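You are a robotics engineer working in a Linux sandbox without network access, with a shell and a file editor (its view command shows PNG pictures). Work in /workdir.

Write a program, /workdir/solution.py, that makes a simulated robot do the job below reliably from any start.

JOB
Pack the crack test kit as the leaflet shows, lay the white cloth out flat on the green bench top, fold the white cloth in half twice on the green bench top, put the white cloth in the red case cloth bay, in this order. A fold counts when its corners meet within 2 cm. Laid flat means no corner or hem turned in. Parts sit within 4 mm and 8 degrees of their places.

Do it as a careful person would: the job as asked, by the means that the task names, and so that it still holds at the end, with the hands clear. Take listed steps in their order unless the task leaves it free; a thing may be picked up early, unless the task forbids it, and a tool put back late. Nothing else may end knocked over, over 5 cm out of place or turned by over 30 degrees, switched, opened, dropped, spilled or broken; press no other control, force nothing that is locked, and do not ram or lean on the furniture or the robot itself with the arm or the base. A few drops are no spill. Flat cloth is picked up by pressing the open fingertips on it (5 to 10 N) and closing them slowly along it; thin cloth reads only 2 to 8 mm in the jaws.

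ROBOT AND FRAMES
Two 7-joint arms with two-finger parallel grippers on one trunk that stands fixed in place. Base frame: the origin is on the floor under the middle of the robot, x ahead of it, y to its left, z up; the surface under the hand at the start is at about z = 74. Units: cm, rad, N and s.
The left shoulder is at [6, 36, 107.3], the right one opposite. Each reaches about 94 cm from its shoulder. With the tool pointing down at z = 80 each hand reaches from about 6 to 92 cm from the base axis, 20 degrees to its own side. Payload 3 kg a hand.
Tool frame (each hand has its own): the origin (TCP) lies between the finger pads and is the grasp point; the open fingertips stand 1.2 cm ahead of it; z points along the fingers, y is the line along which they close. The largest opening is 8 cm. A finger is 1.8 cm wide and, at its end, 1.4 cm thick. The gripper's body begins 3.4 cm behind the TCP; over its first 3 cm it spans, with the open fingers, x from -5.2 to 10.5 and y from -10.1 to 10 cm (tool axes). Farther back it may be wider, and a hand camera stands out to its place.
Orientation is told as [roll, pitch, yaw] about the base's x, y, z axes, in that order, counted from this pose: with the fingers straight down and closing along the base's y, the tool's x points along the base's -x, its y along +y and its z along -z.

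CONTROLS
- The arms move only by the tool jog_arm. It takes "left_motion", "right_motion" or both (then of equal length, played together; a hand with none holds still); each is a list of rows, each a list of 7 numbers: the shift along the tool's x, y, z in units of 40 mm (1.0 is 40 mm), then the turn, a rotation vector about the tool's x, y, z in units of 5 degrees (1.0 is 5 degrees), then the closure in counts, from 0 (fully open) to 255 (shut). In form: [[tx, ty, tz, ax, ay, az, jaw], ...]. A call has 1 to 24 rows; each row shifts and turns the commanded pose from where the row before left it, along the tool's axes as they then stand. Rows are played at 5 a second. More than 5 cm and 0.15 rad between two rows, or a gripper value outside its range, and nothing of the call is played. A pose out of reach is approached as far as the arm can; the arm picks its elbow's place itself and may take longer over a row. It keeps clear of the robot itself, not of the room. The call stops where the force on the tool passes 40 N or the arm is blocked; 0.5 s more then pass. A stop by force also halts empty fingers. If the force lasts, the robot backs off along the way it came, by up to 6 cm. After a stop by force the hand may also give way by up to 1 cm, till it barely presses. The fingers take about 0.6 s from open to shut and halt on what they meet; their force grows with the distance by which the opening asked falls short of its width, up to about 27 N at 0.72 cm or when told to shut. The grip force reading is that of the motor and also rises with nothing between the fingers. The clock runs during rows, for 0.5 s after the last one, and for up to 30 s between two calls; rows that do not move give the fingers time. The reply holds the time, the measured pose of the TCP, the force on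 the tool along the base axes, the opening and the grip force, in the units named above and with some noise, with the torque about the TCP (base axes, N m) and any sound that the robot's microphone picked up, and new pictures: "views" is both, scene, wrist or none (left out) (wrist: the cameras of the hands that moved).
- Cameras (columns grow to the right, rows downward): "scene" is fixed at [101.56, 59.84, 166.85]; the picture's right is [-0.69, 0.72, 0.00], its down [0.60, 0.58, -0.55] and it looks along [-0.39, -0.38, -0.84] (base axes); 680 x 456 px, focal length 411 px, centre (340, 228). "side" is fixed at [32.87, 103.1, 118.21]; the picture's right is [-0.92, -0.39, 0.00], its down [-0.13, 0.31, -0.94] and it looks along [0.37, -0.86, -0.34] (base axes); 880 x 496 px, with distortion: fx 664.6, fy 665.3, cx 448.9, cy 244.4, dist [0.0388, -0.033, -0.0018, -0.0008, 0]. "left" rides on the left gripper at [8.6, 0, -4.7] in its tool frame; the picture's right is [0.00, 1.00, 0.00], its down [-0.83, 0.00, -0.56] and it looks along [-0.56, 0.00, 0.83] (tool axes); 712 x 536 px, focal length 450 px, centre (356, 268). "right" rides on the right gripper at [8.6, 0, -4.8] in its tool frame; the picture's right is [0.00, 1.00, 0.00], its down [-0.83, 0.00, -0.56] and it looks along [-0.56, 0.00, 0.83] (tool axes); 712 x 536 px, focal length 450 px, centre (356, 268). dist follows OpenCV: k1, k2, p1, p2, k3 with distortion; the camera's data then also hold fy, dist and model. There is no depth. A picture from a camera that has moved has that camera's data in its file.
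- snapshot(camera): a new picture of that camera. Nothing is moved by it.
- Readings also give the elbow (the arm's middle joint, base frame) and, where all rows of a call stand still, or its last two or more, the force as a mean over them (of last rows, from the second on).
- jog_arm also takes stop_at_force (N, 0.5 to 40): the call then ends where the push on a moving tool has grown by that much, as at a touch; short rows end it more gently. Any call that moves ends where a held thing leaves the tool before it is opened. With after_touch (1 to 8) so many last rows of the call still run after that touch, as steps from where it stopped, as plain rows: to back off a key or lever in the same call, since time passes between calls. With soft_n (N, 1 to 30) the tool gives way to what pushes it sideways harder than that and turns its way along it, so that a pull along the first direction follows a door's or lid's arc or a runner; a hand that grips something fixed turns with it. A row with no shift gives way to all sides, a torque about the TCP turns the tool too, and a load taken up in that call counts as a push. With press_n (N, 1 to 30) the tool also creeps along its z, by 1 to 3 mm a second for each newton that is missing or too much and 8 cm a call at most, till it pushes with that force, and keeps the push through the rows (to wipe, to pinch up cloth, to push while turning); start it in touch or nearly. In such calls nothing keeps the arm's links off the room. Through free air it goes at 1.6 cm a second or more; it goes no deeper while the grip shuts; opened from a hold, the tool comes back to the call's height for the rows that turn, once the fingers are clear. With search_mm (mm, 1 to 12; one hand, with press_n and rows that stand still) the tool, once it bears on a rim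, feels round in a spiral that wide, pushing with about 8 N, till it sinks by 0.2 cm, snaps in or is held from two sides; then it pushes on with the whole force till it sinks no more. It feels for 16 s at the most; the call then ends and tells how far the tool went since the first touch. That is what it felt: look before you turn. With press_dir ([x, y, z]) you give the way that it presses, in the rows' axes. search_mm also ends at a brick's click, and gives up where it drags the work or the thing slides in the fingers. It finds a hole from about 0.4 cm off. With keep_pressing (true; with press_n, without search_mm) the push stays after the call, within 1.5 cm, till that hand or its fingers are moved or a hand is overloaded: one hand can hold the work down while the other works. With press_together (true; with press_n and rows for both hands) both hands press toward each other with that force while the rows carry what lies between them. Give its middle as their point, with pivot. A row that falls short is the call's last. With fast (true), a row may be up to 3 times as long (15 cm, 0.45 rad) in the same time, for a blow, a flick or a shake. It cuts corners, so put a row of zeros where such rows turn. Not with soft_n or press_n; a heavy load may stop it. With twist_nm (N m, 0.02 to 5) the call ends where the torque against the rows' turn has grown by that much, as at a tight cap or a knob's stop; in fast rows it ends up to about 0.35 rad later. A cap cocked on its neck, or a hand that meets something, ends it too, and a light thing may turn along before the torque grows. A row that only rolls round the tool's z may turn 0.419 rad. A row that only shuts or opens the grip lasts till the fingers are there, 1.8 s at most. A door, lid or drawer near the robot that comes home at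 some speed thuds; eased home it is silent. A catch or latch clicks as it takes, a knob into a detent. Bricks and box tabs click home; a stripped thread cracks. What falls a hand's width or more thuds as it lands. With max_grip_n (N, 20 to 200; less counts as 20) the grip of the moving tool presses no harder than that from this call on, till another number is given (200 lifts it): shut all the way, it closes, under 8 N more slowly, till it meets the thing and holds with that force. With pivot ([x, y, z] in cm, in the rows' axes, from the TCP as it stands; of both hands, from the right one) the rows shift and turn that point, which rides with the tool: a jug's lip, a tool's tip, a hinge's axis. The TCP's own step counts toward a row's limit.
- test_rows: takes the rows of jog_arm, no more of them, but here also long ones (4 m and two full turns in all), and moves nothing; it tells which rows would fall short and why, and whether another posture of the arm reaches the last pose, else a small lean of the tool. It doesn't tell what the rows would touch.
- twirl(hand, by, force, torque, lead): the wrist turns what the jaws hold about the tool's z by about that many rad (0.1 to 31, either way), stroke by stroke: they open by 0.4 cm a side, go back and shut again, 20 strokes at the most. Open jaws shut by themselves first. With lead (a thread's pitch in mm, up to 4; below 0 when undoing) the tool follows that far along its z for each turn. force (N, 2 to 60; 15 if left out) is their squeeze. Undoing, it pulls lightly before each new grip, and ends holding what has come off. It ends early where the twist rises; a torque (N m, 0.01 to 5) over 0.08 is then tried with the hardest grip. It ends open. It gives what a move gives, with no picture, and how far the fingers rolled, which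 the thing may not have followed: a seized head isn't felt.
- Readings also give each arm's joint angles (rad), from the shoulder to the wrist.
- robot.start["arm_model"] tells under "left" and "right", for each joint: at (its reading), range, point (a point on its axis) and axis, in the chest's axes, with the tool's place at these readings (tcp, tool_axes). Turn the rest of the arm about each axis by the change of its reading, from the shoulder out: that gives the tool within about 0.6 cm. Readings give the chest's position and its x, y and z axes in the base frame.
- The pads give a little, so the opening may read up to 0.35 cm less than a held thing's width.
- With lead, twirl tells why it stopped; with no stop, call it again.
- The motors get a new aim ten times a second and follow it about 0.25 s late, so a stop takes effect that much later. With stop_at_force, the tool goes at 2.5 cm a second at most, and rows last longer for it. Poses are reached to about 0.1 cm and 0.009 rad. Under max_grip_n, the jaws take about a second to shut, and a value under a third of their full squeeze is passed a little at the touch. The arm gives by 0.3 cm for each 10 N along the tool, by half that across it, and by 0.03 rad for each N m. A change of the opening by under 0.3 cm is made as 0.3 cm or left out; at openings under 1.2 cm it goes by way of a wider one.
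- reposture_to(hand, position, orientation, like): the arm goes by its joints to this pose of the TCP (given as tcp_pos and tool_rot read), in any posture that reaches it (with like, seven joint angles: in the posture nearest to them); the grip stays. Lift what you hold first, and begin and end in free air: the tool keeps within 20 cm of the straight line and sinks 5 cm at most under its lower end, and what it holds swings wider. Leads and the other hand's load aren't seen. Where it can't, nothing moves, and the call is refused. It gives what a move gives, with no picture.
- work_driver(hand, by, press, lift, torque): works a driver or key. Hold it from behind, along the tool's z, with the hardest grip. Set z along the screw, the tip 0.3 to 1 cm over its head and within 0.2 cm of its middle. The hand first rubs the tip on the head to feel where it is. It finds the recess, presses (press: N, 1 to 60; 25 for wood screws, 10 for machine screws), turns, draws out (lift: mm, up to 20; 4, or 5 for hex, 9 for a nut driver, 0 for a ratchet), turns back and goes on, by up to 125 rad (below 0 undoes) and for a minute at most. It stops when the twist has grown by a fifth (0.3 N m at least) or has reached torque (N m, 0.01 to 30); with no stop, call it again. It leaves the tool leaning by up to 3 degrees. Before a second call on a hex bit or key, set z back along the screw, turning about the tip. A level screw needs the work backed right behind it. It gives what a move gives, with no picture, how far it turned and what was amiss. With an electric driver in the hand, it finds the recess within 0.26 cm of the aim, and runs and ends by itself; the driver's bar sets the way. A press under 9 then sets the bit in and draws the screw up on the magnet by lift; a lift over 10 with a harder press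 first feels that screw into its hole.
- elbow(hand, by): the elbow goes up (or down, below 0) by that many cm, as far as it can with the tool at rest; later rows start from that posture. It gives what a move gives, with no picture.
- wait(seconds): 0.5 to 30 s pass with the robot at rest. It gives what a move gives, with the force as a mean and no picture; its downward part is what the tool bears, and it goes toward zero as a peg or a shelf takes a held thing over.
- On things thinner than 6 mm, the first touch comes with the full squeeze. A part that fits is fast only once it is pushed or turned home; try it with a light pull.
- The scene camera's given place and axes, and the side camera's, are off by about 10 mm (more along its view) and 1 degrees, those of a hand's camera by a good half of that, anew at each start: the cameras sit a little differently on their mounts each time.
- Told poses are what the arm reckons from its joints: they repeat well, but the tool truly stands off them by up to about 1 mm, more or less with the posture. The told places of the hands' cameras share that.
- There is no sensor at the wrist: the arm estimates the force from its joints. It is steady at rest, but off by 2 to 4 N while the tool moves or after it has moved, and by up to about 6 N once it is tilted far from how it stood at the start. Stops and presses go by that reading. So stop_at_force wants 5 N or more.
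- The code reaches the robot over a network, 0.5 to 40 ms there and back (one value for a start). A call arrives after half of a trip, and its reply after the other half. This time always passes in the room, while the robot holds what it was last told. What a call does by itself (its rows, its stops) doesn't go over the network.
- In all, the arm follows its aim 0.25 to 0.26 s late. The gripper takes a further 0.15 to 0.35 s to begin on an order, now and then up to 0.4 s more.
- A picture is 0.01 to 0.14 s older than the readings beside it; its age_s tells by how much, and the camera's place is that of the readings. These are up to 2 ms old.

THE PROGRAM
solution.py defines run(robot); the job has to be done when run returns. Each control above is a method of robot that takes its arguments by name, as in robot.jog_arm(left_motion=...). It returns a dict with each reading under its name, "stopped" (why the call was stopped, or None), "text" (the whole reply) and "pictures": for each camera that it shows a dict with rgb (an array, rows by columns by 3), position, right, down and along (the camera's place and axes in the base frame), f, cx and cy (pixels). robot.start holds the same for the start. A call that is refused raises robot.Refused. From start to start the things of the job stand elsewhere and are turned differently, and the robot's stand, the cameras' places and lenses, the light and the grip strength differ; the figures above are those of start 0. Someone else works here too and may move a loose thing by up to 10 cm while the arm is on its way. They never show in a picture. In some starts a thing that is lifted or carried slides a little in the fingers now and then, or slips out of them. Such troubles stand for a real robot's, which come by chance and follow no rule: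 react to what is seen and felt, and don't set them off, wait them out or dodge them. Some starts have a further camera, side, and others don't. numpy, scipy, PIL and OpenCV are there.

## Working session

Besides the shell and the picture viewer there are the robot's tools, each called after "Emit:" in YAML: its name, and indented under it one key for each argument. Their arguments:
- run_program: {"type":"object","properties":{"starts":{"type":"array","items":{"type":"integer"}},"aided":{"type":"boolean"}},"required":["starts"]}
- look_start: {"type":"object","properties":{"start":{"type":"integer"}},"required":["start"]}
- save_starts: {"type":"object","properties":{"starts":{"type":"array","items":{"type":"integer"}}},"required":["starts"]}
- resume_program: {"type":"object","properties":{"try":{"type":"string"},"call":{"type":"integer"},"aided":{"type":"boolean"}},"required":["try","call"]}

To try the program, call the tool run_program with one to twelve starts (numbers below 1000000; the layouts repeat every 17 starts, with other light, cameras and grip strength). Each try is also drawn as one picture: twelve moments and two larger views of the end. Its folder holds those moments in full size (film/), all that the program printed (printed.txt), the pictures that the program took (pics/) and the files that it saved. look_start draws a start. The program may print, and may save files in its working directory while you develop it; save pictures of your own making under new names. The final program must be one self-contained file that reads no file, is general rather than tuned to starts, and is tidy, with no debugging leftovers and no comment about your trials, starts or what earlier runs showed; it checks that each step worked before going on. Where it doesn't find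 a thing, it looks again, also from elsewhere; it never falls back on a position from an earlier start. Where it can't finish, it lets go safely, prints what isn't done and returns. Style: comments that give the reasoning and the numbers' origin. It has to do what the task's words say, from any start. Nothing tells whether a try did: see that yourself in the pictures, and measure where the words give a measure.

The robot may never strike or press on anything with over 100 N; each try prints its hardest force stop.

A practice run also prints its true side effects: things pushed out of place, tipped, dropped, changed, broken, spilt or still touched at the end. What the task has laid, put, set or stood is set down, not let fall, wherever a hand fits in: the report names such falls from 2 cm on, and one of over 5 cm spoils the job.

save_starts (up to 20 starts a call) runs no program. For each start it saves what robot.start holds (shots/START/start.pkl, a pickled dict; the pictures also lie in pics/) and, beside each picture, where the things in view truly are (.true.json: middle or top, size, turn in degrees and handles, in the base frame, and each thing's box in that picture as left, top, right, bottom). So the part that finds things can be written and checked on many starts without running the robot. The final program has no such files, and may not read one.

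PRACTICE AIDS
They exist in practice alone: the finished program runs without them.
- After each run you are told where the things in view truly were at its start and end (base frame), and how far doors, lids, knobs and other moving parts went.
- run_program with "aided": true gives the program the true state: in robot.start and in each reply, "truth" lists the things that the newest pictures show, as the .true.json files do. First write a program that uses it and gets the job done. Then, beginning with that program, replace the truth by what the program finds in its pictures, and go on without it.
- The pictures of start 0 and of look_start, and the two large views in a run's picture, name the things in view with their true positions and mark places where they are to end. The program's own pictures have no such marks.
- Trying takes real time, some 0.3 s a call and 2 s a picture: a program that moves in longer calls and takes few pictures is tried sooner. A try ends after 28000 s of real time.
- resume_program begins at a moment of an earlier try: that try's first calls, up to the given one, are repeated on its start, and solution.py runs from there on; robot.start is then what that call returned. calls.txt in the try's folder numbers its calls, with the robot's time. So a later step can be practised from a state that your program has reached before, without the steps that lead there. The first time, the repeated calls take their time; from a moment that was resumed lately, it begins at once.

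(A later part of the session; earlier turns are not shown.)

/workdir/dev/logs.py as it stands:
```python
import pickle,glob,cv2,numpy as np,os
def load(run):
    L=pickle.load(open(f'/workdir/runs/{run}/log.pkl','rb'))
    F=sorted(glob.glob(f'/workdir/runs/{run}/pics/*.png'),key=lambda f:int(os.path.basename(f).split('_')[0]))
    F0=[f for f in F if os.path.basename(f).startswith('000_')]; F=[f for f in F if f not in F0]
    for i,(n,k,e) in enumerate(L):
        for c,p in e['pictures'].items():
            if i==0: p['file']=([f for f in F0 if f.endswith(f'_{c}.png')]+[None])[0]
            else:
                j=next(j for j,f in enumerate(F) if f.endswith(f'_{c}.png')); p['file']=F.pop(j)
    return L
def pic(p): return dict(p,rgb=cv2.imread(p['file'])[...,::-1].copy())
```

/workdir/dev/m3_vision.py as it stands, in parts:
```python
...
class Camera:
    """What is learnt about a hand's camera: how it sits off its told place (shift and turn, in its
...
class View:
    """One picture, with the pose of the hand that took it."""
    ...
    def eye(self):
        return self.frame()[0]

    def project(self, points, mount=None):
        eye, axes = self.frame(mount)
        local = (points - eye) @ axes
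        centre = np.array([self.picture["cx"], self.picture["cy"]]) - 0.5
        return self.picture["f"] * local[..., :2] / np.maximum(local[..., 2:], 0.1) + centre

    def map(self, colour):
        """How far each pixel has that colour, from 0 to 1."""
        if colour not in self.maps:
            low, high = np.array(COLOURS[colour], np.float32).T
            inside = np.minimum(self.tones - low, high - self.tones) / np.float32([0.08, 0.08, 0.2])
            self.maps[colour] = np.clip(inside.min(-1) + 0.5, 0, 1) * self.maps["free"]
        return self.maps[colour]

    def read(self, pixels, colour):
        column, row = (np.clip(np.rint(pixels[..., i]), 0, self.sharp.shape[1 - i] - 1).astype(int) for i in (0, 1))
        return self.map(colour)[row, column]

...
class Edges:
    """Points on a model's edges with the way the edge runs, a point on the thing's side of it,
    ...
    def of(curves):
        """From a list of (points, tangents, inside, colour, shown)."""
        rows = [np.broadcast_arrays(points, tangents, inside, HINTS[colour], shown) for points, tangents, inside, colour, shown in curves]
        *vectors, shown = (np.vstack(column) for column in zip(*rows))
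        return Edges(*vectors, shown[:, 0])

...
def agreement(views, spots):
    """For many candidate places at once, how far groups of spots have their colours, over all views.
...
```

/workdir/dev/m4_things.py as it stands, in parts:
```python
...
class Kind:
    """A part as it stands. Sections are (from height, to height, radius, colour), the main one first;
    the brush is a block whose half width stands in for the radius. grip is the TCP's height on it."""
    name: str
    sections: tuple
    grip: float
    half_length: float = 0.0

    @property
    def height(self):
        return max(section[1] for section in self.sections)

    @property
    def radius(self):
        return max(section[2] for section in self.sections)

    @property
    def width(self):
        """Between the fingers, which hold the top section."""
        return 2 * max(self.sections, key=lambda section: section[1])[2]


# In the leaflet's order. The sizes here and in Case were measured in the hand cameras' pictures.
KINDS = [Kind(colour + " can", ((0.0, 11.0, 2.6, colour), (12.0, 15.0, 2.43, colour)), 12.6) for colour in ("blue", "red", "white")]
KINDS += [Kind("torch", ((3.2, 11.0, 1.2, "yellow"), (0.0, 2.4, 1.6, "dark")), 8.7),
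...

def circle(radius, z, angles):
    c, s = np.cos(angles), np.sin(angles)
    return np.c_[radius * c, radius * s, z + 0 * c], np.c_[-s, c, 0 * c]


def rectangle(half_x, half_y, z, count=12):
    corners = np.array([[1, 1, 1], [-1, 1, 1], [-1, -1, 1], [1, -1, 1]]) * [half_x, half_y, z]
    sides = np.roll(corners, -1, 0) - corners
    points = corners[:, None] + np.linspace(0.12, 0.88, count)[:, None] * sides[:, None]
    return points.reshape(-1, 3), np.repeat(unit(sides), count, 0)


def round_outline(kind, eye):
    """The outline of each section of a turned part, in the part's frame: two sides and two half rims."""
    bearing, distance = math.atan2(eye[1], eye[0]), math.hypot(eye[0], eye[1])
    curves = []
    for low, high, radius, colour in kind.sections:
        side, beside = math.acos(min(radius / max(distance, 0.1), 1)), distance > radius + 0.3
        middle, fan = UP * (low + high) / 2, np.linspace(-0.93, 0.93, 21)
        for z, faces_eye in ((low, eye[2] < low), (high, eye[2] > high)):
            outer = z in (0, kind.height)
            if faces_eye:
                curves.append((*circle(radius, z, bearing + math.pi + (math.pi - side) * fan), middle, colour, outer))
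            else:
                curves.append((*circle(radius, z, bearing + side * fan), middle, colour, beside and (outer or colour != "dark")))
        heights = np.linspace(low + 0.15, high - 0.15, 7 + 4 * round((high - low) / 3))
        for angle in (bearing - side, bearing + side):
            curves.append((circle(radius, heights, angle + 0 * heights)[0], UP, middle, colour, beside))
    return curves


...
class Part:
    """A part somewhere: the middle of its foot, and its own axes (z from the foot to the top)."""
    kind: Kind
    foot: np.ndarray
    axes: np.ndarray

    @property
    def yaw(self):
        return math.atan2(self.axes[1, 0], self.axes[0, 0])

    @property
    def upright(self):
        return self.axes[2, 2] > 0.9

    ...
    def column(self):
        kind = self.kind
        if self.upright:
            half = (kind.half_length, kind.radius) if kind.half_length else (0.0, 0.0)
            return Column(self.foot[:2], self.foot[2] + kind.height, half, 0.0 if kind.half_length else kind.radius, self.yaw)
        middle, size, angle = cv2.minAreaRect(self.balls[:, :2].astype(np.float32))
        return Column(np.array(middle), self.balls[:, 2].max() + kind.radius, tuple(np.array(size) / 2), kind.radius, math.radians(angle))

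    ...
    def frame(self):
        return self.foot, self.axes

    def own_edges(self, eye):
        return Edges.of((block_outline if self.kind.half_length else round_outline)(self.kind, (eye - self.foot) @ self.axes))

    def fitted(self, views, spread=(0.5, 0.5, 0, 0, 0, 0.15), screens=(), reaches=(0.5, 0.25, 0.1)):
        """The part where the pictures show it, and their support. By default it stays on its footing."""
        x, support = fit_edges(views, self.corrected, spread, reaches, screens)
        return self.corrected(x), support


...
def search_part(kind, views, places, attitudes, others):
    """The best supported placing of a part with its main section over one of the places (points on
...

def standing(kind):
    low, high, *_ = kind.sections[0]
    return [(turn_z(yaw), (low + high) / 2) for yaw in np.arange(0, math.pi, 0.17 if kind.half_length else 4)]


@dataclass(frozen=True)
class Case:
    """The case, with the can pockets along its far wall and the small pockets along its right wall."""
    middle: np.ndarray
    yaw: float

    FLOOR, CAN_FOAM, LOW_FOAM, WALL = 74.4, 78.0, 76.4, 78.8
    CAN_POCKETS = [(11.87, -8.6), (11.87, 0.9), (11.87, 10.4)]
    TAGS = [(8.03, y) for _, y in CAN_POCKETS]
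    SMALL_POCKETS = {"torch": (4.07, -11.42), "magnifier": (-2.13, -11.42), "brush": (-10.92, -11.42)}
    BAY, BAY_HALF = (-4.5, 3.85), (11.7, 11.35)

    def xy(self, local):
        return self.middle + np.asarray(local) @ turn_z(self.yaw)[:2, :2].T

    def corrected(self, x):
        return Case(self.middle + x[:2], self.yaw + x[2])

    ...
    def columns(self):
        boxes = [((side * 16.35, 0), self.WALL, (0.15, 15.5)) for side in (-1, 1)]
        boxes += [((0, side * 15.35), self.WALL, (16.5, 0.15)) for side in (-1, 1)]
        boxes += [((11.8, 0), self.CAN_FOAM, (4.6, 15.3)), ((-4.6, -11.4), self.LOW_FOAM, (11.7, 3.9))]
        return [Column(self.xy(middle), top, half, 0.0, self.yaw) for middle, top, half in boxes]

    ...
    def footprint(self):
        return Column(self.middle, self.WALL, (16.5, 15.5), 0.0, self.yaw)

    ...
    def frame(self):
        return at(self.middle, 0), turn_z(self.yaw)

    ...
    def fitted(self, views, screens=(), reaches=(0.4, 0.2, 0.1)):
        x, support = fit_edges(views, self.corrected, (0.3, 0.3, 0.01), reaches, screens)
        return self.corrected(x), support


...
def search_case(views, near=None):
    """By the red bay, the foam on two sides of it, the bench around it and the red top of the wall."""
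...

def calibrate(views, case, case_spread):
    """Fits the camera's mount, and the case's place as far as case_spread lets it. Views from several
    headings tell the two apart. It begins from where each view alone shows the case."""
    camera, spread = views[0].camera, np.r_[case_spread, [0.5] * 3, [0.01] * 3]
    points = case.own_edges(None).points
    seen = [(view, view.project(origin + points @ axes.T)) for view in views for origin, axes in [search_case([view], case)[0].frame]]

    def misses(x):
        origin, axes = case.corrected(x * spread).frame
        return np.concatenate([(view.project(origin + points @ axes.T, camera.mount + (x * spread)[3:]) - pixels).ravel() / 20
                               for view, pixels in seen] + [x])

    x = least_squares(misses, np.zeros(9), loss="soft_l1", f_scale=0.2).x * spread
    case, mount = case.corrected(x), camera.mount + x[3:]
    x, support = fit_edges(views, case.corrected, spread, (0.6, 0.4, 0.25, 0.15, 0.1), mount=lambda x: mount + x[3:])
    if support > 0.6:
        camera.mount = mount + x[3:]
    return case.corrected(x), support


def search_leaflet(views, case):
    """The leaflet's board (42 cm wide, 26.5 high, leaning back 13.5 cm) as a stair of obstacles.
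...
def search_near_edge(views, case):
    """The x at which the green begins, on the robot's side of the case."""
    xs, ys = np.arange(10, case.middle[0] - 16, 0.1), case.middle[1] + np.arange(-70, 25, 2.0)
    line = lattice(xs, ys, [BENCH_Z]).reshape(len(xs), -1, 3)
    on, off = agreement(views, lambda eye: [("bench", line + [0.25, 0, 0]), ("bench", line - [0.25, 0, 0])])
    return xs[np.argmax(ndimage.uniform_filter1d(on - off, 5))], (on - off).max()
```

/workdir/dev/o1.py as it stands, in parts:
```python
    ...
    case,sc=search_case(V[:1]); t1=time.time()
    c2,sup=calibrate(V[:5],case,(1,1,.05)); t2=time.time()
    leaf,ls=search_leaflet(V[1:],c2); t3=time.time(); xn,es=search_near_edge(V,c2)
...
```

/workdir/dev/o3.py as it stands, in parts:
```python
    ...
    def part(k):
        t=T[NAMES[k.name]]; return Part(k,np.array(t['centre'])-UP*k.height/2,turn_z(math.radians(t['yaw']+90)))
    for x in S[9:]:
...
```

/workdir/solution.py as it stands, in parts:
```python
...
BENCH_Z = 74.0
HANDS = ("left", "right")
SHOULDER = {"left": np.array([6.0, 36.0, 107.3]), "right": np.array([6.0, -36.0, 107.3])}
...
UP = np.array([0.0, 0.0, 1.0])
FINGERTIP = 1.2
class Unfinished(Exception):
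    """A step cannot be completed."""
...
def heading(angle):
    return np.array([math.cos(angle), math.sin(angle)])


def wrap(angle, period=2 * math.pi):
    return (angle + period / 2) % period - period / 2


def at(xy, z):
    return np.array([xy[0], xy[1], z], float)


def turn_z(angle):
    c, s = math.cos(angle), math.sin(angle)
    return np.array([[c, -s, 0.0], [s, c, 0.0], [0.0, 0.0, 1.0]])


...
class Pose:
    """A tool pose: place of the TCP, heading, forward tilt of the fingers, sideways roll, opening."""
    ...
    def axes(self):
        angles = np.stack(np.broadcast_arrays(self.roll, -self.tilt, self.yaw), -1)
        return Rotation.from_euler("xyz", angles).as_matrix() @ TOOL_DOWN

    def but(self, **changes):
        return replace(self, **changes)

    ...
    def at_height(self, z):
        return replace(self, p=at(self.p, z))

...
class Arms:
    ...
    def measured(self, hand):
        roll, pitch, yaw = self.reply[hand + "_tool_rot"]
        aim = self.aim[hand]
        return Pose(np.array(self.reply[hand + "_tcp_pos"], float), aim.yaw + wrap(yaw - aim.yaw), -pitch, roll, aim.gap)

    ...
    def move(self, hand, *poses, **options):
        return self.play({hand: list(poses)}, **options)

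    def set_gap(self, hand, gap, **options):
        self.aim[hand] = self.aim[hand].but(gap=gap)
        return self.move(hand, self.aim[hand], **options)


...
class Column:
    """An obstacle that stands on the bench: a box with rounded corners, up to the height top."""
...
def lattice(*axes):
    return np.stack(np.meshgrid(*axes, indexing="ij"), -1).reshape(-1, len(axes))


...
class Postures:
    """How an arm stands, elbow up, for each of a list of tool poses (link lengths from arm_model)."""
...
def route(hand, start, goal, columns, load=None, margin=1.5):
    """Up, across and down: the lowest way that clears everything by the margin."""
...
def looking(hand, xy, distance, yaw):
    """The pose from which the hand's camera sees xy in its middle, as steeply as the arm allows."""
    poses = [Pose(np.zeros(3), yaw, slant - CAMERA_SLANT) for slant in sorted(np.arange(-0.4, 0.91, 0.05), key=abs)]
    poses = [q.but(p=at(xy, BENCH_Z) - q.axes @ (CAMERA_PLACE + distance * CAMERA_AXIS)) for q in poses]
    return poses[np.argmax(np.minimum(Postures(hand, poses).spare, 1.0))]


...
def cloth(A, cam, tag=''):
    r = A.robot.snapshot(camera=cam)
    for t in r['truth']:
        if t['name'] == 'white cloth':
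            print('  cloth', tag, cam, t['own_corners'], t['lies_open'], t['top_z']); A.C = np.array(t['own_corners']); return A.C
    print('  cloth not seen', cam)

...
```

```bash
cd /workdir; python - <<'E'
s=open('dev/m4_things.py').read()
a=s.index('KINDS = [Kind(colour'); b=s.index('def circle')
s=s[:a]+'''KINDS = [Kind(colour + " can", ((0.72, 11.0, 2.6, colour), (11.67, 14.9, 2.42, colour)), 12.6) for colour in ("blue", "red", "white")]
KINDS += [Kind("torch", ((3.55, 11.07, 1.19, "yellow"), (0.0, 2.4, 1.57, "dark")), 8.7),
          Kind("magnifier", ((2.15, 4.55, 1.49, "dark"), (0.0, 1.3, 1.81, "dark")), 3.4),
          Kind("brush", ((1.95, 3.97, 1.26, "wood"),), 3.3, half_length=3.9)]


'''+s[b:]
open('dev/m4_things.py','w').write(s)
s=open('dev/o3.py').read()
s=s.replace("UP*k.height/2","UP*t['size'][2]/2")
open('dev/o3.py','w').write(s)
E
python dev/o3.py; grep -rl "test_rows" runs/*/solution.py | head; grep -h "search" runs/012*/printed.txt | cut -c1-260
```

```text
('grasp', 'brush') 10 rms [0.1  0.39 0.  ] meanz 0.00 worst [26.   -0.16  1.2   0.  ] sup min/med 0.55 0.61 yaw 0.321
('grasp', 'can') 36 rms [0.11 0.1  0.  ] meanz 0.00 worst [30.   -0.29 -0.44  0.  ] sup min/med 0.80 0.93 yaw 0.000
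('grasp', 'magnifier') 11 rms [0.2  0.17 0.  ] meanz 0.00 worst [26.    0.32 -0.14  0.  ] sup min/med 0.53 0.81 yaw 0.000
('grasp', 'torch') 12 rms [0.15 0.09 0.  ] meanz 0.00 worst [21.    0.24 -0.1   0.  ] sup min/med 0.49 0.99 yaw 0.000
('hover', 'brush') 10 rms [0.07 0.09 0.  ] meanz 0.00 worst [30.   -0.1  -0.19  0.  ] sup min/med 0.77 0.89 yaw 0.013
('hover', 'can') 36 rms [0.1  0.08 0.  ] meanz 0.00 worst [30.   -0.17 -0.29  0.  ] sup min/med 0.85 0.93 yaw 0.000
('hover', 'magnifier') 11 rms [0.14 0.11 0.  ] meanz 0.00 worst [21.    0.23 -0.15  0.  ] sup min/med 0.88 0.95 yaw 0.000
('hover', 'torch') 12 rms [0.12 0.08 0.  ] meanz 0.00 worst [17.    0.23  0.07  0.  ] sup min/med 0.73 0.90 yaw 0.000
('lifted', 'brush') 10 rms [0.15 0.15 0.09] meanz -0.07 worst [30.   -0.33  0.28  0.03] sup min/med 0.11 0.69 yaw 0.020
('lifted', 'can') 36 rms [0.08 0.1  0.06] meanz -0.01 worst [28.    0.12 -0.25  0.12] sup min/med 0.73 0.95 yaw 0.000
('lifted', 'magnifier') 11 rms [0.05 0.1  0.17] meanz 0.12 worst [18.    0.04  0.07  0.25] sup min/med 0.66 1.00 yaw 0.000
('lifted', 'torch') 12 rms [0.09 0.08 0.25] meanz 0.08 worst [26.   -0.05  0.03 -0.69] sup min/med 0.57 0.99 yaw 0.000
('pocket', 'brush') 9 rms [0.11 0.12 0.07] meanz -0.07 worst [20.    0.19 -0.03 -0.13] sup min/med 0.63 0.68 yaw 0.009 case sup 0.15 0.40 rel mean [-0.03 -0.08] sd [0.17 0.09] max 0.39291045984224837
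('pocket', 'can') 34 rms [0.11 0.12 0.22] meanz -0.05 worst [21.    0.39 -0.11 -1.23] sup min/med 0.67 0.91 yaw 0.000 case sup 0.99 1.00 rel mean [-0.2  -0.01] sd [0.06 0.06] max 0.2822667106161987
('pocket', 'magnifier') 13 rms [0.22 0.32 0.3 ] meanz -0.06 worst [22.    0.34  0.46  0.59] sup min/med 0.52 0.74 yaw 0.000 case sup 0.45 0.82 rel mean [-0.24  0.2 ] sd [0.26 0.18] max 0.6705928580360805
('pocket', 'torch') 11 rms [0.32 0.16 0.2 ] meanz 0.19 worst [30.   -0.51  0.12  0.15] sup min/med 0.20 0.84 yaw 0.000 case sup 0.73 0.98 rel mean [-0.51  0.04] sd [0.15 0.07] max 0.6880485120707149
('put', 'brush') 9 rms [0.07 0.11 0.06] meanz -0.05 worst [18.    0.06  0.15 -0.11] sup min/med 0.89 0.97 yaw 0.007
('put', 'can') 34 rms [0.1  0.1  0.05] meanz -0.01 worst [18.    0.03  0.2   0.06] sup min/med 0.64 0.73 yaw 0.000 case sup 0.98 1.00 rel mean [-0.18 -0.07] sd [0.03 0.06] max 0.2331687196843717
('put', 'magnifier') 11 rms [0.22 0.21 0.43] meanz -0.35 worst [17.    0.32  0.06 -0.6 ] sup min/med 0.10 0.23 yaw 0.000 case sup 0.38 1.00 rel mean [-0.08 -0.07] sd [0.16 0.23] max 0.5797644229646934
('put', 'torch') 11 rms [0.1  0.08 0.05] meanz 0.01 worst [17.    0.19  0.14 -0.03] sup min/med 0.63 0.67 yaw 0.000 case sup 0.76 1.00 rel mean [-0.2  -0.12] sd [0.08 0.05] max 0.4053848773608024
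runs/002_start2/solution.py
   search -0.010000000000002451 01, 107.31]
   search 5.0399999999999885 nt since the first touch: [-0.42, 0.04, -0.23]
   search 0.31999999999999584 .0], [0.0, 1.0, 0.0], [0.0, 0.0, 1.0]]
   search 4.969999999999995  tool went since the first touch: [-0.2, -0.34, -0.19]
```

```bash
cd /workdir
python - <<'E'
s=open('/workdir/dev/m4_things.py').read()
s=s.replace('''    CAN_POCKETS = [(11.87, -8.6), (11.87, 0.9), (11.87, 10.4)]
    TAGS = [(8.03, y) for _, y in CAN_POCKETS]
    SMALL_POCKETS = {"torch": (4.07, -11.42), "magnifier": (-2.13, -11.42), "brush": (-10.92, -11.42)}''','''    CAN_POCKETS = [(12.0, -8.55), (12.0, 0.95), (12.0, 10.45)]
    TAGS = [(8.16, y) for _, y in CAN_POCKETS]
    SMALL_POCKETS = {"torch": (4.2, -11.37), "magnifier": (-2.0, -11.37), "brush": (-10.79, -11.37)}''')
s=s.replace('''    the brush is a block whose half width stands in for the radius. grip is the TCP's height on it."""
    name: str
    sections: tuple
    grip: float
    half_length: float = 0.0
''','''    the brush is a block whose half width stands in for the radius. depth is how far below its top
    the TCP goes, and mark the radius of a round button or lens on that top."""
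    name: str
    sections: tuple
    depth: float
    mark: float = 0.0
    half_length: float = 0.0
''')
a=s.index('KINDS = [Kind(colour'); b=s.index('def circle')
s=s[:a]+'''KINDS = [Kind(colour + " can", ((0.72, 11.0, 2.6, colour), (11.67, 14.9, 2.42, colour)), 2.4) for colour in ("blue", "red", "white")]
KINDS += [Kind("torch", ((3.55, 11.07, 1.19, "yellow"), (0.0, 2.4, 1.57, "dark")), 2.4, mark=0.58),
          Kind("magnifier", ((2.15, 4.55, 1.49, "dark"), (0.0, 1.3, 1.81, "dark")), 1.15, mark=1.16),
          Kind("brush", ((1.95, 3.97, 1.26, "wood"),), 1.7, half_length=3.9)]


'''+s[b:]
s=s.replace('''    curves = []
    for low, high, radius, colour in kind.sections:
        side, beside''','''    curves = [(*circle(kind.mark, kind.height, np.arange(24) * math.pi / 12), UP, None, kind.mark > 0 and eye[2] > kind.height + 4)]
    for low, high, radius, colour in kind.sections:
        side, beside''')
s=s.replace('''    """A part somewhere: the middle of its foot, and its own axes (z from the foot to the top)."""
    kind: Kind
    foot: np.ndarray
    axes: np.ndarray
''','''    """A part somewhere: the middle of its foot, its own axes (z from the foot to the top), and how
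    deep it is sunk in a pocket."""
    kind: Kind
    foot: np.ndarray
    axes: np.ndarray
    sunk: float = 0.0
''')
s=s.replace('''        return Edges.of((block_outline if self.kind.half_length else round_outline)(self.kind, (eye - self.foot) @ self.axes))
''','''        edges = Edges.of((block_outline if self.kind.half_length else round_outline)(self.kind, (eye - self.foot) @ self.axes))
        return replace(edges, shown=edges.shown & (edges.points[:, 2] >= self.sunk))
''')
s=s.replace('''def standing(kind):
    low, high, *_ = kind.sections[0]
    return [(turn_z(yaw), (low + high) / 2) for yaw in np.arange(0, math.pi, 0.17 if kind.half_length else 4)]
''','''def standing(kind):
    low, high, *_ = kind.sections[0]
    return [(turn_z(yaw), (low + high) / 2) for yaw in np.arange(0, math.pi, 0.17 if kind.half_length else 4)]


def lying(kind):
    """On its side, the top toward any heading. A part with a wide foot rests with the top a little low."""
    sag = 0.0 if kind.radius - kind.width / 2 < 0.25 else math.atan2(kind.radius - kind.width / 2, kind.height - kind.sections[1][1])
    on_side = Rotation.from_rotvec([-math.pi / 2 - sag, 0, 0]).as_matrix()
    return [(turn_z(yaw) @ on_side, (kind.radius + kind.sections[0][2]) / 2) for yaw in np.arange(0, 2 * math.pi, 0.13)]
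''')
open('/workdir/dev/m4_things.py','w').write(s)
E
cat > dev/m5_place.py <<'E'


# ---------------------------------------------------------------- the workplace

PARKED = {"left": Pose(np.array([36.0, 52.0, 110.0])), "right": Pose(np.array([36.0, -52.0, 110.0]))}
# Where the hand camera looks, from the case's middle, and with which heading.
CASE_VIEWS = [((4, -2), 1.2), ((4, -2), -0.2), ((4, -4), -1.6), ((10, -6), -3.0)]
PART_VIEWS = [((15, -32), -3.3), ((-8, -32), -3.1), ((0, -32), -1.5)]
FURTHER_VIEWS = [[((0, -5), -1.0), ((12, -22), -0.3), ((-5, -48), -1.0)], [((18, -45), -0.6), ((-5, 20), 0.0), ((-8, -25), 0.3)]]
FOUND = 0.5


class Workplace:
    """The robot, and what it has seen of the bench."""

    def __init__(self, robot):
        self.robot, self.arms = robot, Arms(robot)
        self.cameras = {hand: Camera() for hand in HANDS}
        self.case, self.near_edge, self.pockets = None, None, {}
        self.parts, self.overview = {}, []
        self.leaflet = []
        # Until the parts are found, anything as tall as a can may stand anywhere.
        self.unknown = [Column(np.array([65.0, 0.0]), BENCH_Z + 15.5, (45.0, 80.0))]

    def obstacles(self, without=None):
        parts = [part.column for name, part in self.parts.items() if name != without]
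        return parts + self.leaflet + self.unknown + (self.case.columns if self.case else [])

    def travel(self, hand, goal, load=None, without=None, margin=3.0):
        """Takes a hand to a pose through free air. Returns why it stopped, or None."""
        return self.arms.move(hand, *route(hand, self.arms.aim[hand], goal, self.obstacles(without), load, margin), turn=0.145)

    def park(self, hand):
        if np.linalg.norm(self.arms.aim[hand].p - PARKED[hand].p) > 3:
            self.travel(hand, PARKED[hand])

    def go(self, hand, goal):
        """The same for an empty hand that works alone; the other one makes way first."""
        self.park(HANDS[hand == "left"])
        return self.travel(hand, goal)

    def look(self, hand):
        picture = self.robot.snapshot(camera=hand)["pictures"][hand]
        return View(picture, self.cameras[hand], self.arms.measured(hand).but(gap=self.arms.width(hand)))

    def look_at(self, hand, xy, distance, yaw):
        poses = [looking(hand, xy, distance + farther, yaw) for farther in (0, 4, 8, 12)]
        self.go(hand, poses[np.argmax(np.minimum(Postures(hand, poses).clearance(self.obstacles()), 3.0))])
        return self.look(hand)

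    def find_case(self):
        """Finds the case, and calibrates the left camera on it. Returns the views."""
        for xy in [(50, 26), (62, 26), (50, 10), (50, 42), (55, -5)]:
            views = [self.look_at("left", xy, 48, 0.0)]
            case, support = search_case(views)
            if support > 0.35:
                views += [self.look_at("left", case.xy(offset), 39, yaw) for offset, yaw in CASE_VIEWS]
                case, support = calibrate(views, case, (1.0, 1.0, 0.05), self.parts.values())
                if support > 0.6:
                    self.case = case
                    return views
        raise Unfinished("the case is not to be seen")

    def calibrate_right_camera(self):
        for distance in (44, 50):
            views = [self.look_at("right", self.case.xy((3, -5)), distance, yaw) for yaw in (0.4, 1.4)]
            if calibrate(views, self.case, (0, 0, 0), self.parts.values())[1] > 0.6:
                return

    def survey(self):
        """Finds everything but the cloth."""
        views = self.find_case()
        self.read_tags(views)
        self.leaflet = search_leaflet(views, self.case)[0]
        self.calibrate_right_camera()
        self.find_parts(KINDS)
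        self.leaflet, score = search_leaflet(views + self.overview, self.case)
        if score < FOUND:
            self.leaflet = [Column(self.case.xy((32, 4)), BENCH_Z + 26.5, (12.0, 30.0))]
        self.near_edge, score = search_near_edge(views + self.overview, self.case)
        if score < FOUND:
            raise Unfinished("the bench's near edge is not to be seen")

    def read_tags(self, views):
        """Each can belongs in the pocket that is tagged with its colour."""
        spots = np.array([at(self.case.xy(tag), Case.CAN_FOAM) for tag in Case.TAGS])[:, None] + lattice([0], [-1, 0, 1], [0])
        colours = ("blue", "red", "white")
        shares = agreement(views, lambda eye: [(colour, spots) for colour in colours])
        self.pockets = {colour + " can": Case.CAN_POCKETS[share.argmax()] for colour, share in zip(colours, shares)}
        if len(set(self.pockets.values())) < 3:
            raise Unfinished("the pockets' tags cannot be told apart")
        self.pockets.update(Case.SMALL_POCKETS)

    def home(self, kind):
        """The part as it is to sit in its pocket."""
        pocket = self.pockets[kind.name]
        rim = Case.CAN_FOAM if pocket in Case.CAN_POCKETS else Case.LOW_FOAM
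        return Part(kind, at(self.case.xy(pocket), Case.FLOOR), turn_z(self.case.yaw), rim - Case.FLOOR)

    def others(self, kind):
        return [part for name, part in self.parts.items() if name != kind.name]

    def resting_places(self):
        """Points, 0.4 cm apart, of the bench and of the case's floor and foam."""
        xy = self.case.middle + lattice(np.arange(-22, 41, 0.4), np.arange(-70, 36, 0.4))
        places = np.c_[xy, np.full(len(xy), BENCH_Z)]
        places[self.case.footprint.distance(places) < 0, 2] = Case.FLOOR
        for foam in self.case.columns[-2:]:
            places[foam.distance(places) < 0, 2] = foam.top
        return places

    def find_parts(self, kinds):
        """Finds these parts, standing on the bench at first, then lying too and from further places."""
        for kind in kinds:
            self.parts.pop(kind.name, None)
        self.overview, places = [], self.resting_places()
        for round_, spots in enumerate([PART_VIEWS] + FURTHER_VIEWS):
            self.overview += [self.look_at("left", self.case.xy(offset), 48, yaw) for offset, yaw in spots]
            for kind in kinds:
                if kind.name not in self.parts:
                    self._find_part(kind, places if round_ else places[places[:, 2] == BENCH_Z], round_ > 0)
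            if len(self.parts) == len(KINDS):
                self.unknown = []
                return
        raise Unfinished("not to be seen: " + ", ".join(kind.name for kind in kinds if kind.name not in self.parts))

    def _find_part(self, kind, places, thorough):
        others = self.others(kind)
        part, score = search_part(kind, self.overview, places, standing(kind), others)
        if score < 0.7 and thorough:
            part, score = max((part, score), search_part(kind, self.overview, places, lying(kind), others), key=lambda found: found[1])
        if score > (FOUND if thorough else 0.6):
            self.parts[kind.name] = part
E
cat > dev/m6_pack.py <<'E'


# ---------------------------------------------------------------- packing

def grasps(w, hand, part, tilt, gap, yaws=None):
    """The usable hand poses on a part, with their cost. tilt is the fingers' tilt when the part stands."""
    kind = part.kind
    # The gripper's body begins 3.4 cm behind the TCP; the part's upper rim stays 0.3 cm short of it.
    depth = min(kind.depth, (3.1 - max(kind.width / 2, min(kind.half_length, 2.4)) * abs(math.sin(tilt))) / math.cos(tilt))
    p = part.foot + part.axes[:, 2] * (kind.height - depth)
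    if not part.upright:
        # A lying part is taken with the hand leaning over its top, so that a forward swing stands it up.
        yaws = math.atan2(part.axes[1, 2], part.axes[0, 2]) + 2 * math.pi * np.arange(-1, 2)
        tilt, p = max(tilt - math.pi / 2, -0.8), p + UP * max(1.75 - kind.width / 2, 0)
    elif kind.half_length:
        yaws = part.yaw + math.pi * np.arange(-2, 3)
    else:
        yaws = np.arange(-4.1, 4.1, 0.2)
    # In a pocket the fingertips stay above the foam.
    p[2] = max(p[2], part.foot[2] + part.sunk + 0.2 + FINGERTIP * math.cos(tilt) + 0.9 * abs(math.sin(tilt)))
    poses = [Pose(p, yaw, tilt, gap=gap) for yaw in yaws]
    postures = Postures(hand, poses)
    clearance = postures.clearance([other.column for other in w.others(kind)] + w.leaflet)
    usable = (postures.spare > 0) & (Postures(hand, [q.moved(UP * 12) for q in poses]).spare > 0)
    usable &= (postures.clearance(w.case.columns) > 0.1) & (clearance > 0.3)
    bearing = math.atan2(*(p - SHOULDER[hand])[1::-1])
    return [(3 * max(0, 2 - room) ** 2 + 0.3 * abs(q.yaw - bearing), q) for q, room, ok in zip(poses, clearance, usable) if ok]


def plan_transfer(w, hand, part, goal):
    """The cheapest (cost, pose to take the part, pose to put it at the goal), or None.
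    Tilt costs, since it lowers the wrist and the camera toward the other parts."""
    best = None
    # A squat part rights itself from a small lean, so it needs less than the whole quarter turn.
    stand_up = np.arange(0.55 if part.kind.height < 5 else 0.8, 1.3, 0.1)
    for tilt in sorted(np.arange(-3, 7) * 0.15, key=abs) if part.upright else stand_up:
        if best and 2 * abs(tilt) > best[0]:
            break
        takes, puts = grasps(w, hand, part, tilt, part.kind.width + 1.6), grasps(w, hand, goal, tilt, part.kind.width + 0.8)
        options = [(a + b + 0.3 * abs(take.yaw - put.yaw) + 2 * abs(tilt) + 0.3 * (tilt < 0), take, put) for a, take in takes for b, put in puts]
        best = min(options + ([best] if best else []), key=lambda option: option[0], default=None)
    return best


def free_spot(w, kind):
    """The part standing on bare bench beside the case, well away from the others."""
    spots = np.array([at(w.case.xy(xy), BENCH_Z) for xy in lattice(np.arange(-12, 13, 2.0), np.arange(-42, -23, 2.0))])
    around = np.vstack([circle(radius, 0, np.arange(12) * math.pi / 6)[0] for radius in (2, 4.5)])
    bare = agreement(w.overview, lambda eye: [("bench", spots[:, None] + around)])[0]
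    room = np.min([column.distance(spots) for column in w.obstacles(kind.name)], axis=0)
    merit = np.minimum(room, 12) + 30 * bare - 0.15 * np.linalg.norm(spots[:, :2] - w.case.xy((-2, -30)), axis=1)
    return Part(kind, spots[merit.argmax()], np.eye(3))


def carried_along(part, before, after):
    """The part after the frame (origin, axes) that holds it has moved."""
    turn = after[1] @ before[1].T
    return replace(part, foot=after[0] + turn @ (part.foot - before[0]), axes=turn @ part.axes, sunk=0.0)


def find_in_fingers(view, expected, gain):
    """The held part in the picture, and its support. It may have slid down or swung between the pads;
    that is believed only where the support is better by the given gain."""
    hand, fit = view.hand_pose, lambda part: part.fitted([view], (0.15, 0.15, 0.3, 0.01, 0.01, 0.03), reaches=(0.4, 0.2, 0.1))
    unmoved, support = fit(expected)
    if support < 0.85:
        guesses = [replace(expected, foot=expected.foot - UP * slide) for slide in (0.8, 1.5, 2.2, 2.9)]
        guesses += [carried_along(expected, (hand.p, np.eye(3)), (hand.p, Rotation.from_rotvec(swing * hand.axes[:, 1]).as_matrix()))
                    for swing in (-0.45, -0.3, -0.15, 0.15, 0.3, 0.45)]
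        moved, its_support = max(map(fit, guesses), key=lambda found: found[1])
        if its_support > support + gain:
            return moved, its_support
    return unmoved, support


def let_go(w, hand, gap):
    """Opens the fingers and draws them straight up."""
    w.arms.set_gap(hand, min(gap, 8.0))
    w.arms.move(hand, w.arms.aim[hand].moved(UP * 6), step=2)


def take(w, hand, part, grasp):
    """Takes the part, looking at it twice on the way down. Returns it as held and that view, or None."""
    arms, kind = w.arms, part.kind
    hover = grasp.moved(UP * 6).but(gap=8.0)
    if w.go(hand, hover):
        return None
    seen, support = part.fitted([w.look(hand)], screens=w.others(kind), reaches=(1.0, 0.5, 0.25, 0.1))
    if support < FOUND or np.linalg.norm(seen.foot - part.foot) > 1.3:
        return None
    w.parts[kind.name] = seen
    if kind.half_length or not part.upright:
        grasp = grasp.but(p=carried_along(replace(part, foot=grasp.p), part.frame, seen.frame).foot, yaw=grasp.yaw + wrap(seen.yaw - part.yaw))
    else:
        grasp = grasp.moved(seen.foot - part.foot)
    if arms.move(hand, grasp.moved(UP * 4.5), grasp, step=1.5, stop_at_force=8):
        arms.move(hand, hover)
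        return None
    again, support = seen.fitted([w.look(hand)], (0.3, 0.3, 0, 0, 0, 0), w.others(kind), (0.4, 0.2, 0.1))
    if support < 0.3 or np.linalg.norm(again.foot - seen.foot) > 0.6:
        arms.move(hand, hover)
        return None
    arms.set_gap(hand, 0.0)
    down = arms.measured(hand)
    if abs(arms.width(hand) - kind.width) < 0.5 and not arms.move(hand, grasp.but(gap=0.0).moved(UP * (3 + part.sunk)), step=1):
        view = w.look(hand)
        expected = carried_along(seen, (down.p, down.axes), (view.hand_pose.p, view.hand_pose.axes))
        held, support = find_in_fingers(view, expected, 0.1)
        if support > FOUND and (not part.upright or np.linalg.norm(held.foot - expected.foot) < 0.7):
            return held, view
    # It is not held as it should be: it goes back down before the fingers open.
    if arms.width(hand) > 1:
        arms.move(hand, grasp.but(gap=0.0), step=0.25, stop_at_force=6)
    let_go(w, hand, kind.width + 2.5)
    return None


def pose_for(held, hand_pose, foot, pose):
    """The pose, turned as given, that brings the held part's foot there."""
    return pose.but(p=foot - pose.axes @ hand_pose.axes.T @ (held.foot - hand_pose.p), gap=0.0)


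def lower_into(w, hand, held, hand_pose, goal, put):
    """Lowers the held part from above the goal. Returns whether it went down all the way."""
    arms = w.arms
    arms.move(hand, pose_for(held, hand_pose, goal.foot + UP * (goal.sunk + 0.5), put), step=1.2, stop_at_force=6)
    # The joints stick by about 0.1 cm, which is all the play a pocket has, so the readings close the loop.
    for _ in range(4):
        now = arms.measured(hand)
        error = at(pose_for(held, hand_pose, goal.foot, now).p - now.p, 0)
        if np.linalg.norm(error) < 0.06:
            break
        arms.move(hand, arms.aim[hand].moved(0.7 * error))
    # Down to the floor, or as far as the fingertips may go.
    seated = pose_for(held, hand_pose, goal.foot, put).p[2]
    lowest = max(seated - 0.3, put.p[2] - 0.1 if goal.sunk else 0.0)
    arms.move(hand, arms.aim[hand].at_height(lowest), step=0.25, stop_at_force=6)
    if goal.sunk and arms.measured(hand).p[2] > max(seated, lowest) + 0.4:
        pose = arms.aim[hand]
        arms.move(hand, pose, pose, press_n=10, search_mm=4, press_dir=[float(v) for v in pose.axes.T @ -UP])
    return not goal.sunk or arms.measured(hand).p[2] < max(seated, lowest) + 0.4


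def transfer(w, hand, part, goal, grasp, put):
    """Takes the part and sets it at the goal. Returns whether it is seen there afterwards."""
    arms, kind = w.arms, part.kind
    taken = take(w, hand, part, grasp)
    if not taken:
        return False
    held, view = taken
    for attempt in range(4):
        pose = view.hand_pose
        # The hand makes up for how the part leans or is turned in it.
        own = carried_along(held, (pose.p, pose.axes), (pose.p, put.axes))
        lean = math.atan2(own.axes[:2, 2] @ heading(put.yaw), own.axes[2, 2])
        put = put.but(tilt=put.tilt + lean * (abs(lean) > 0.03 and kind.height > 5),
                      yaw=put.yaw + wrap(goal.yaw - own.yaw, math.pi) * bool(kind.half_length))
        # 3 cm over the rim the pocket shows in front of the part, and a slide does no harm.
        over = pose_for(held, pose, goal.foot + UP * (goal.sunk + 3), put)
        corners = np.vstack([rectangle(max(kind.half_length, kind.radius), kind.radius, z, 3)[0] for z in (0, kind.height / 2)])
        load = (held.foot + corners @ held.axes.T - pose.p) @ pose.axes
        stopped = w.travel(hand, over, load, without=kind.name)
        if arms.width(hand) < 1:
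            let_go(w, hand, 8.0)
            return False
        if stopped:
            arms.move(hand, arms.aim[hand].moved(UP * 4))
        before, view = view, w.look(hand)
        held = carried_along(held, before.frame(), view.frame())
        seen, _ = find_in_fingers(view, held, 0.15)
        shifted = np.linalg.norm(seen.foot - held.foot) > 0.9
        if shifted:
            held = seen
        if stopped or shifted:
            continue
        if goal.sunk:
            case, support = w.case.fitted([view], w.others(kind) + [held])
            if support > 0.7:
                goal = replace(goal, foot=at(case.xy(w.pockets[kind.name]), Case.FLOOR))
        if lower_into(w, hand, held, view.hand_pose, goal, put):
            let_go(w, hand, kind.width + 0.8)
            w.parts[kind.name] = goal
            return is_at(w, goal, [w.look(hand)])
    raise Unfinished(f"the {kind.name} does not go into its place")


def is_at(w, goal, views):
    seen, support = goal.fitted(views, (0.2, 0.2, 0.3, 0, 0, 0.05), w.others(goal.kind), (0.4, 0.2, 0.1))
    return support > 0.4 and np.linalg.norm(seen.foot - goal.foot) < (0.6 if goal.sunk else 1.2)


def pack_part(w, kind, loose):
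    for _ in range(7):
        part, goal, hand = w.parts[kind.name], w.home(kind), "left"
        plan = plan_transfer(w, hand, part, goal) if part.upright else None
        if not plan or plan[0] > 5:
            # From an awkward place, or lying, it is first stood where the left hand can take it well.
            spot = free_spot(w, kind)
            relays = [(plan_transfer(w, either, part, spot), either) for either in HANDS]
            relays = [(relay[0], relay, either) for relay, either in relays if relay and (not plan or relay[0] < plan[0] - 2)]
            if relays and (not part.upright or np.linalg.norm(spot.foot - part.foot) > 4):
                (_, plan, hand), goal = min(relays, key=lambda relay: relay[0]), spot
        if not plan:
            raise Unfinished(f"no hand can get at the {kind.name}")
        done = transfer(w, hand, part, goal, *plan[1:])
        if not done and goal.sunk:
            done = is_at(w, goal, [w.look_at("left", goal.foot[:2], 32, yaw) for yaw in (-0.3, -1.6)])
        if done and goal.sunk:
            w.parts[kind.name] = goal
            return
        if not done:
            w.unknown = [Column(np.array([65.0, 0.0]), BENCH_Z + 15.5, (45.0, 80.0))]
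            w.find_parts(loose)
    raise Unfinished(f"the {kind.name} is not in its pocket")


def pack(w):
    for index, kind in enumerate(KINDS):
        loose = KINDS[index:]
        if index:
            # Someone may have moved a part meanwhile.
            middle = np.mean([w.parts[each.name].foot[:2] for each in loose], axis=0)
            view = w.look_at("left", middle, 46, -1.3)
            if any(is_gone(w, w.parts[each.name], view) for each in loose):
                w.find_parts(loose)
        pack_part(w, kind, loose)


def is_gone(w, part, view):
    """Whether the picture shows bare bench where the part should be."""
    low, high, *_ = part.kind.sections[0]
    spots = part.foot + np.outer(np.linspace(low + 0.5, high - 0.5, 5), part.axes[:, 2])
    return view.read(view.project(spots), "bench").mean() > 0.5
E
python - <<'E'
s=open('/workdir/dev/m4_things.py').read()
s=s.replace("def calibrate(views, case, case_spread):","def calibrate(views, case, case_spread, screens):").replace("(0.6, 0.4, 0.25, 0.15, 0.1), mount=","(0.6, 0.4, 0.25, 0.15, 0.1), screens, mount=")
open('/workdir/dev/m4_things.py','w').write(s)
E
sed -i 's/calibrate(V\[:5\],case,(1,1,.05))/calibrate(V[:5],case,(1,1,.05),())/' dev/o1.py
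cat > dev/t_log.py <<'E'


import pickle, traceback
class Logged:
    """dev only: logs every call; truth goes to the log and is hidden from the program"""
    def __init__(s, robot):
        s._r = robot; s.start = robot.start; s.Refused = robot.Refused; s.log = []; s.notes = []; s.T = {}; s.t = 0; s.add('start', {}, robot.start)
    def add(s, name, k, r):
        e = {a: b for a, b in r.items() if a != 'pictures'}
        e['pictures'] = {c: {a: b for a, b in p.items() if a != 'rgb'} for c, p in (r.get('pictures') or {}).items()}
        s.log.append((name, k, e)); s.t = r.get('t', s.t)
        for t in r.get('truth') or []: s.T[t['name']] = t
        if r.get('stopped'): s.note('STOP', r['stopped'][:200])
    def note(s, *a):
        with np.printoptions(precision=2, suppress=True, linewidth=200):
            s.notes.append('[%d %.0fs] ' % (len(s.log) - 1, s.t) + ' '.join('%.2f' % v if isinstance(v, float) else str(v) for v in a))
    def __getattr__(s, name):
        def f(**k):
            r = getattr(s._r, name)(**k); s.add(name, k, r); return r
        return f
    def save(s):
        pickle.dump(s.log, open('log.pkl', 'wb')); open('notes.txt', 'w').write('\n'.join(s.notes) + '\n')

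LOG = None
def short(v):
    if isinstance(v, Part): return '%s%s%s' % (v.kind.name, np.round(v.foot, 2).tolist(), ('y%.2f' % v.yaw if v.kind.half_length else '') + ('' if v.axes[2, 2] > .999 else ' up%s' % np.round(v.axes[:, 2], 2).tolist()))
    if isinstance(v, Pose): return 'P%s y%.2f t%.2f r%.2f g%.1f' % (np.round(v.p, 1).tolist(), v.yaw, v.tilt, v.roll, v.gap)
    if isinstance(v, Case): return 'case%s %.3f' % (np.round(v.middle, 2).tolist(), v.yaw)
    if isinstance(v, Kind): return v.name
    if isinstance(v, (float, np.floating)): return '%.2f' % v
    if isinstance(v, np.ndarray): return str(np.round(v, 2).tolist()) if v.size <= 12 else 'arr'
    if isinstance(v, (tuple, list)): return '(' + ' '.join(short(a) for a in v[:6]) + ')'
    if isinstance(v, dict): return '{' + ' '.join('%s:%s' % (a, short(b)) for a, b in v.items()) + '}'
    if isinstance(v, (str, bool, int, np.bool_, np.integer)) or v is None: return str(v)
    return getattr(v, 'brief', '-')

def traced(f, name, args=False):
    def g(*a, **k):
        r = f(*a, **k); LOG.note(name, short([x for x in a if short(x) != '-']) if args else '', '->', short(r)); return r
    return g

def trace(*names):
    for n in names:
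        args = n.endswith('+'); n = n.rstrip('+')
        if '.' in n:
            c, m = n.split('.'); setattr(globals()[c], m, traced(getattr(globals()[c], m), n, args))
        else: globals()[n] = traced(globals()[n], n, args)

def logged(go):
    def run(robot):
        global LOG
        LOG = Logged(robot)
        try: go(LOG)
        except Exception: LOG.note(traceback.format_exc()); print(traceback.format_exc()[-400:])
        finally: LOG.save()
    return run
E
cat > dev/t1.py <<'E'

trace('calibrate', 'search_part+', 'plan_transfer', 'find_in_fingers+', 'take', 'lower_into', 'transfer', 'is_at', 'Case.fitted', 'search_leaflet', 'search_near_edge')
@logged
def run(robot):
    w = Workplace(robot); w.survey(); LOG.note('mounts', w.cameras['left'].mount, w.cameras['right'].mount)
    pack(w); print('packed at', LOG.t)
    V = [w.look_at('left', w.case.xy((3, -3)), 42, y) for y in (0, -1.5)]; LOG.note([is_at(w, w.home(k), V) for k in KINDS])
    for d, y in ((50, 0), (50, 0.8)): w.look_at('right', w.case.xy((4, -58)), d, y)
E
cat > tools/build.sh <<'E'
#!/bin/bash
cd /workdir; cat dev/m[0-9]*_*.py dev/t_log.py ${1:-dev/t1.py} > solution.py; python -m pyflakes solution.py 2>/dev/null | head; python -c "import solution"
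E
bash tools/build.sh; python dev/o1.py 22 26 28 30
```

```text
22 case [-0.66  0.36] -0.00 1.00 -> [-0.09  0.03] 0.001 sup 1.00 [-0.46  0.27 -0.23] [-0.29  0.12 -0.06] leaf [-0.17 -0.49] 0.01 0.81 xn -21.40 0.98 t 1.1 1.9 5.0
    [-0.1  0. ] 0.92 (0.5s) [-0.15 -0.05] 0.96 (0.5s) [-0.07 -0.02] 0.95 (0.5s) [-0.11  0.03] 0.67 (0.4s) [ 0.16 -0.55] 0.69 (0.4s) [-0.04 -0.01] 0.94 (0.6s) -0.018
26 case [ 1.05 -0.72] -0.01 0.58 -> [0.05 0.03] 0.000 sup 1.00 [ 0.13 -0.72  1.9 ] [ 0.11  0.68 -0.24] leaf [ 0.02 -0.23] 0.01 0.69 xn -21.30 0.99 t 1.1 2.2 5.6
    [ 0.04 -0.04] 0.93 (0.5s) [-0.   -0.09] 0.80 (0.5s) [ 0.04 -0.05] 0.96 (0.6s) [-0.49  0.05] 0.77 (0.5s) [0.55 0.25] 0.64 (0.4s) [ 0.   -0.08] 0.96 (0.8s) 0.001
28 case [-0.   -0.06] 0.01 0.97 -> [ 0.04 -0.01] -0.001 sup 1.00 [ 0.31  0.05 -0.41] [ 0.12 -0.08  0.6 ] leaf [-0.01 -0.31] 0.03 0.88 xn -21.40 0.98 t 0.7 1.3 4.2
    [ 0.06 -0.03] 0.90 (0.4s) [-0.03 -0.06] 0.91 (0.4s) [-0.02 -0.05] 0.93 (0.4s) [0.19 0.01] 0.60 (0.3s) [0.26 0.29] 0.75 (0.3s) [-0.06 -0.1 ] 0.89 (0.4s) -0.001
30 case [-0.71  0.3 ] -0.00 0.95 -> [ 0.06 -0.11] -0.004 sup 1.00 [-0.65  0.61  0.43] [-0.27  0.15  0.11] leaf [ 0.28 -0.43] 0.01 0.76 xn -21.40 0.86 t 0.8 1.5 4.4
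    [ 0.11 -0.09] 0.89 (0.5s) [ 0.03 -0.15] 0.92 (0.4s) [-0.05 -0.47] 0.95 (0.4s) [ 0.04 -0.36] 0.73 (0.3s) [-0.03 -0.33] 0.88 (0.3s) [-0.11 -0.23] 1.00 (0.4s) -0.020
```

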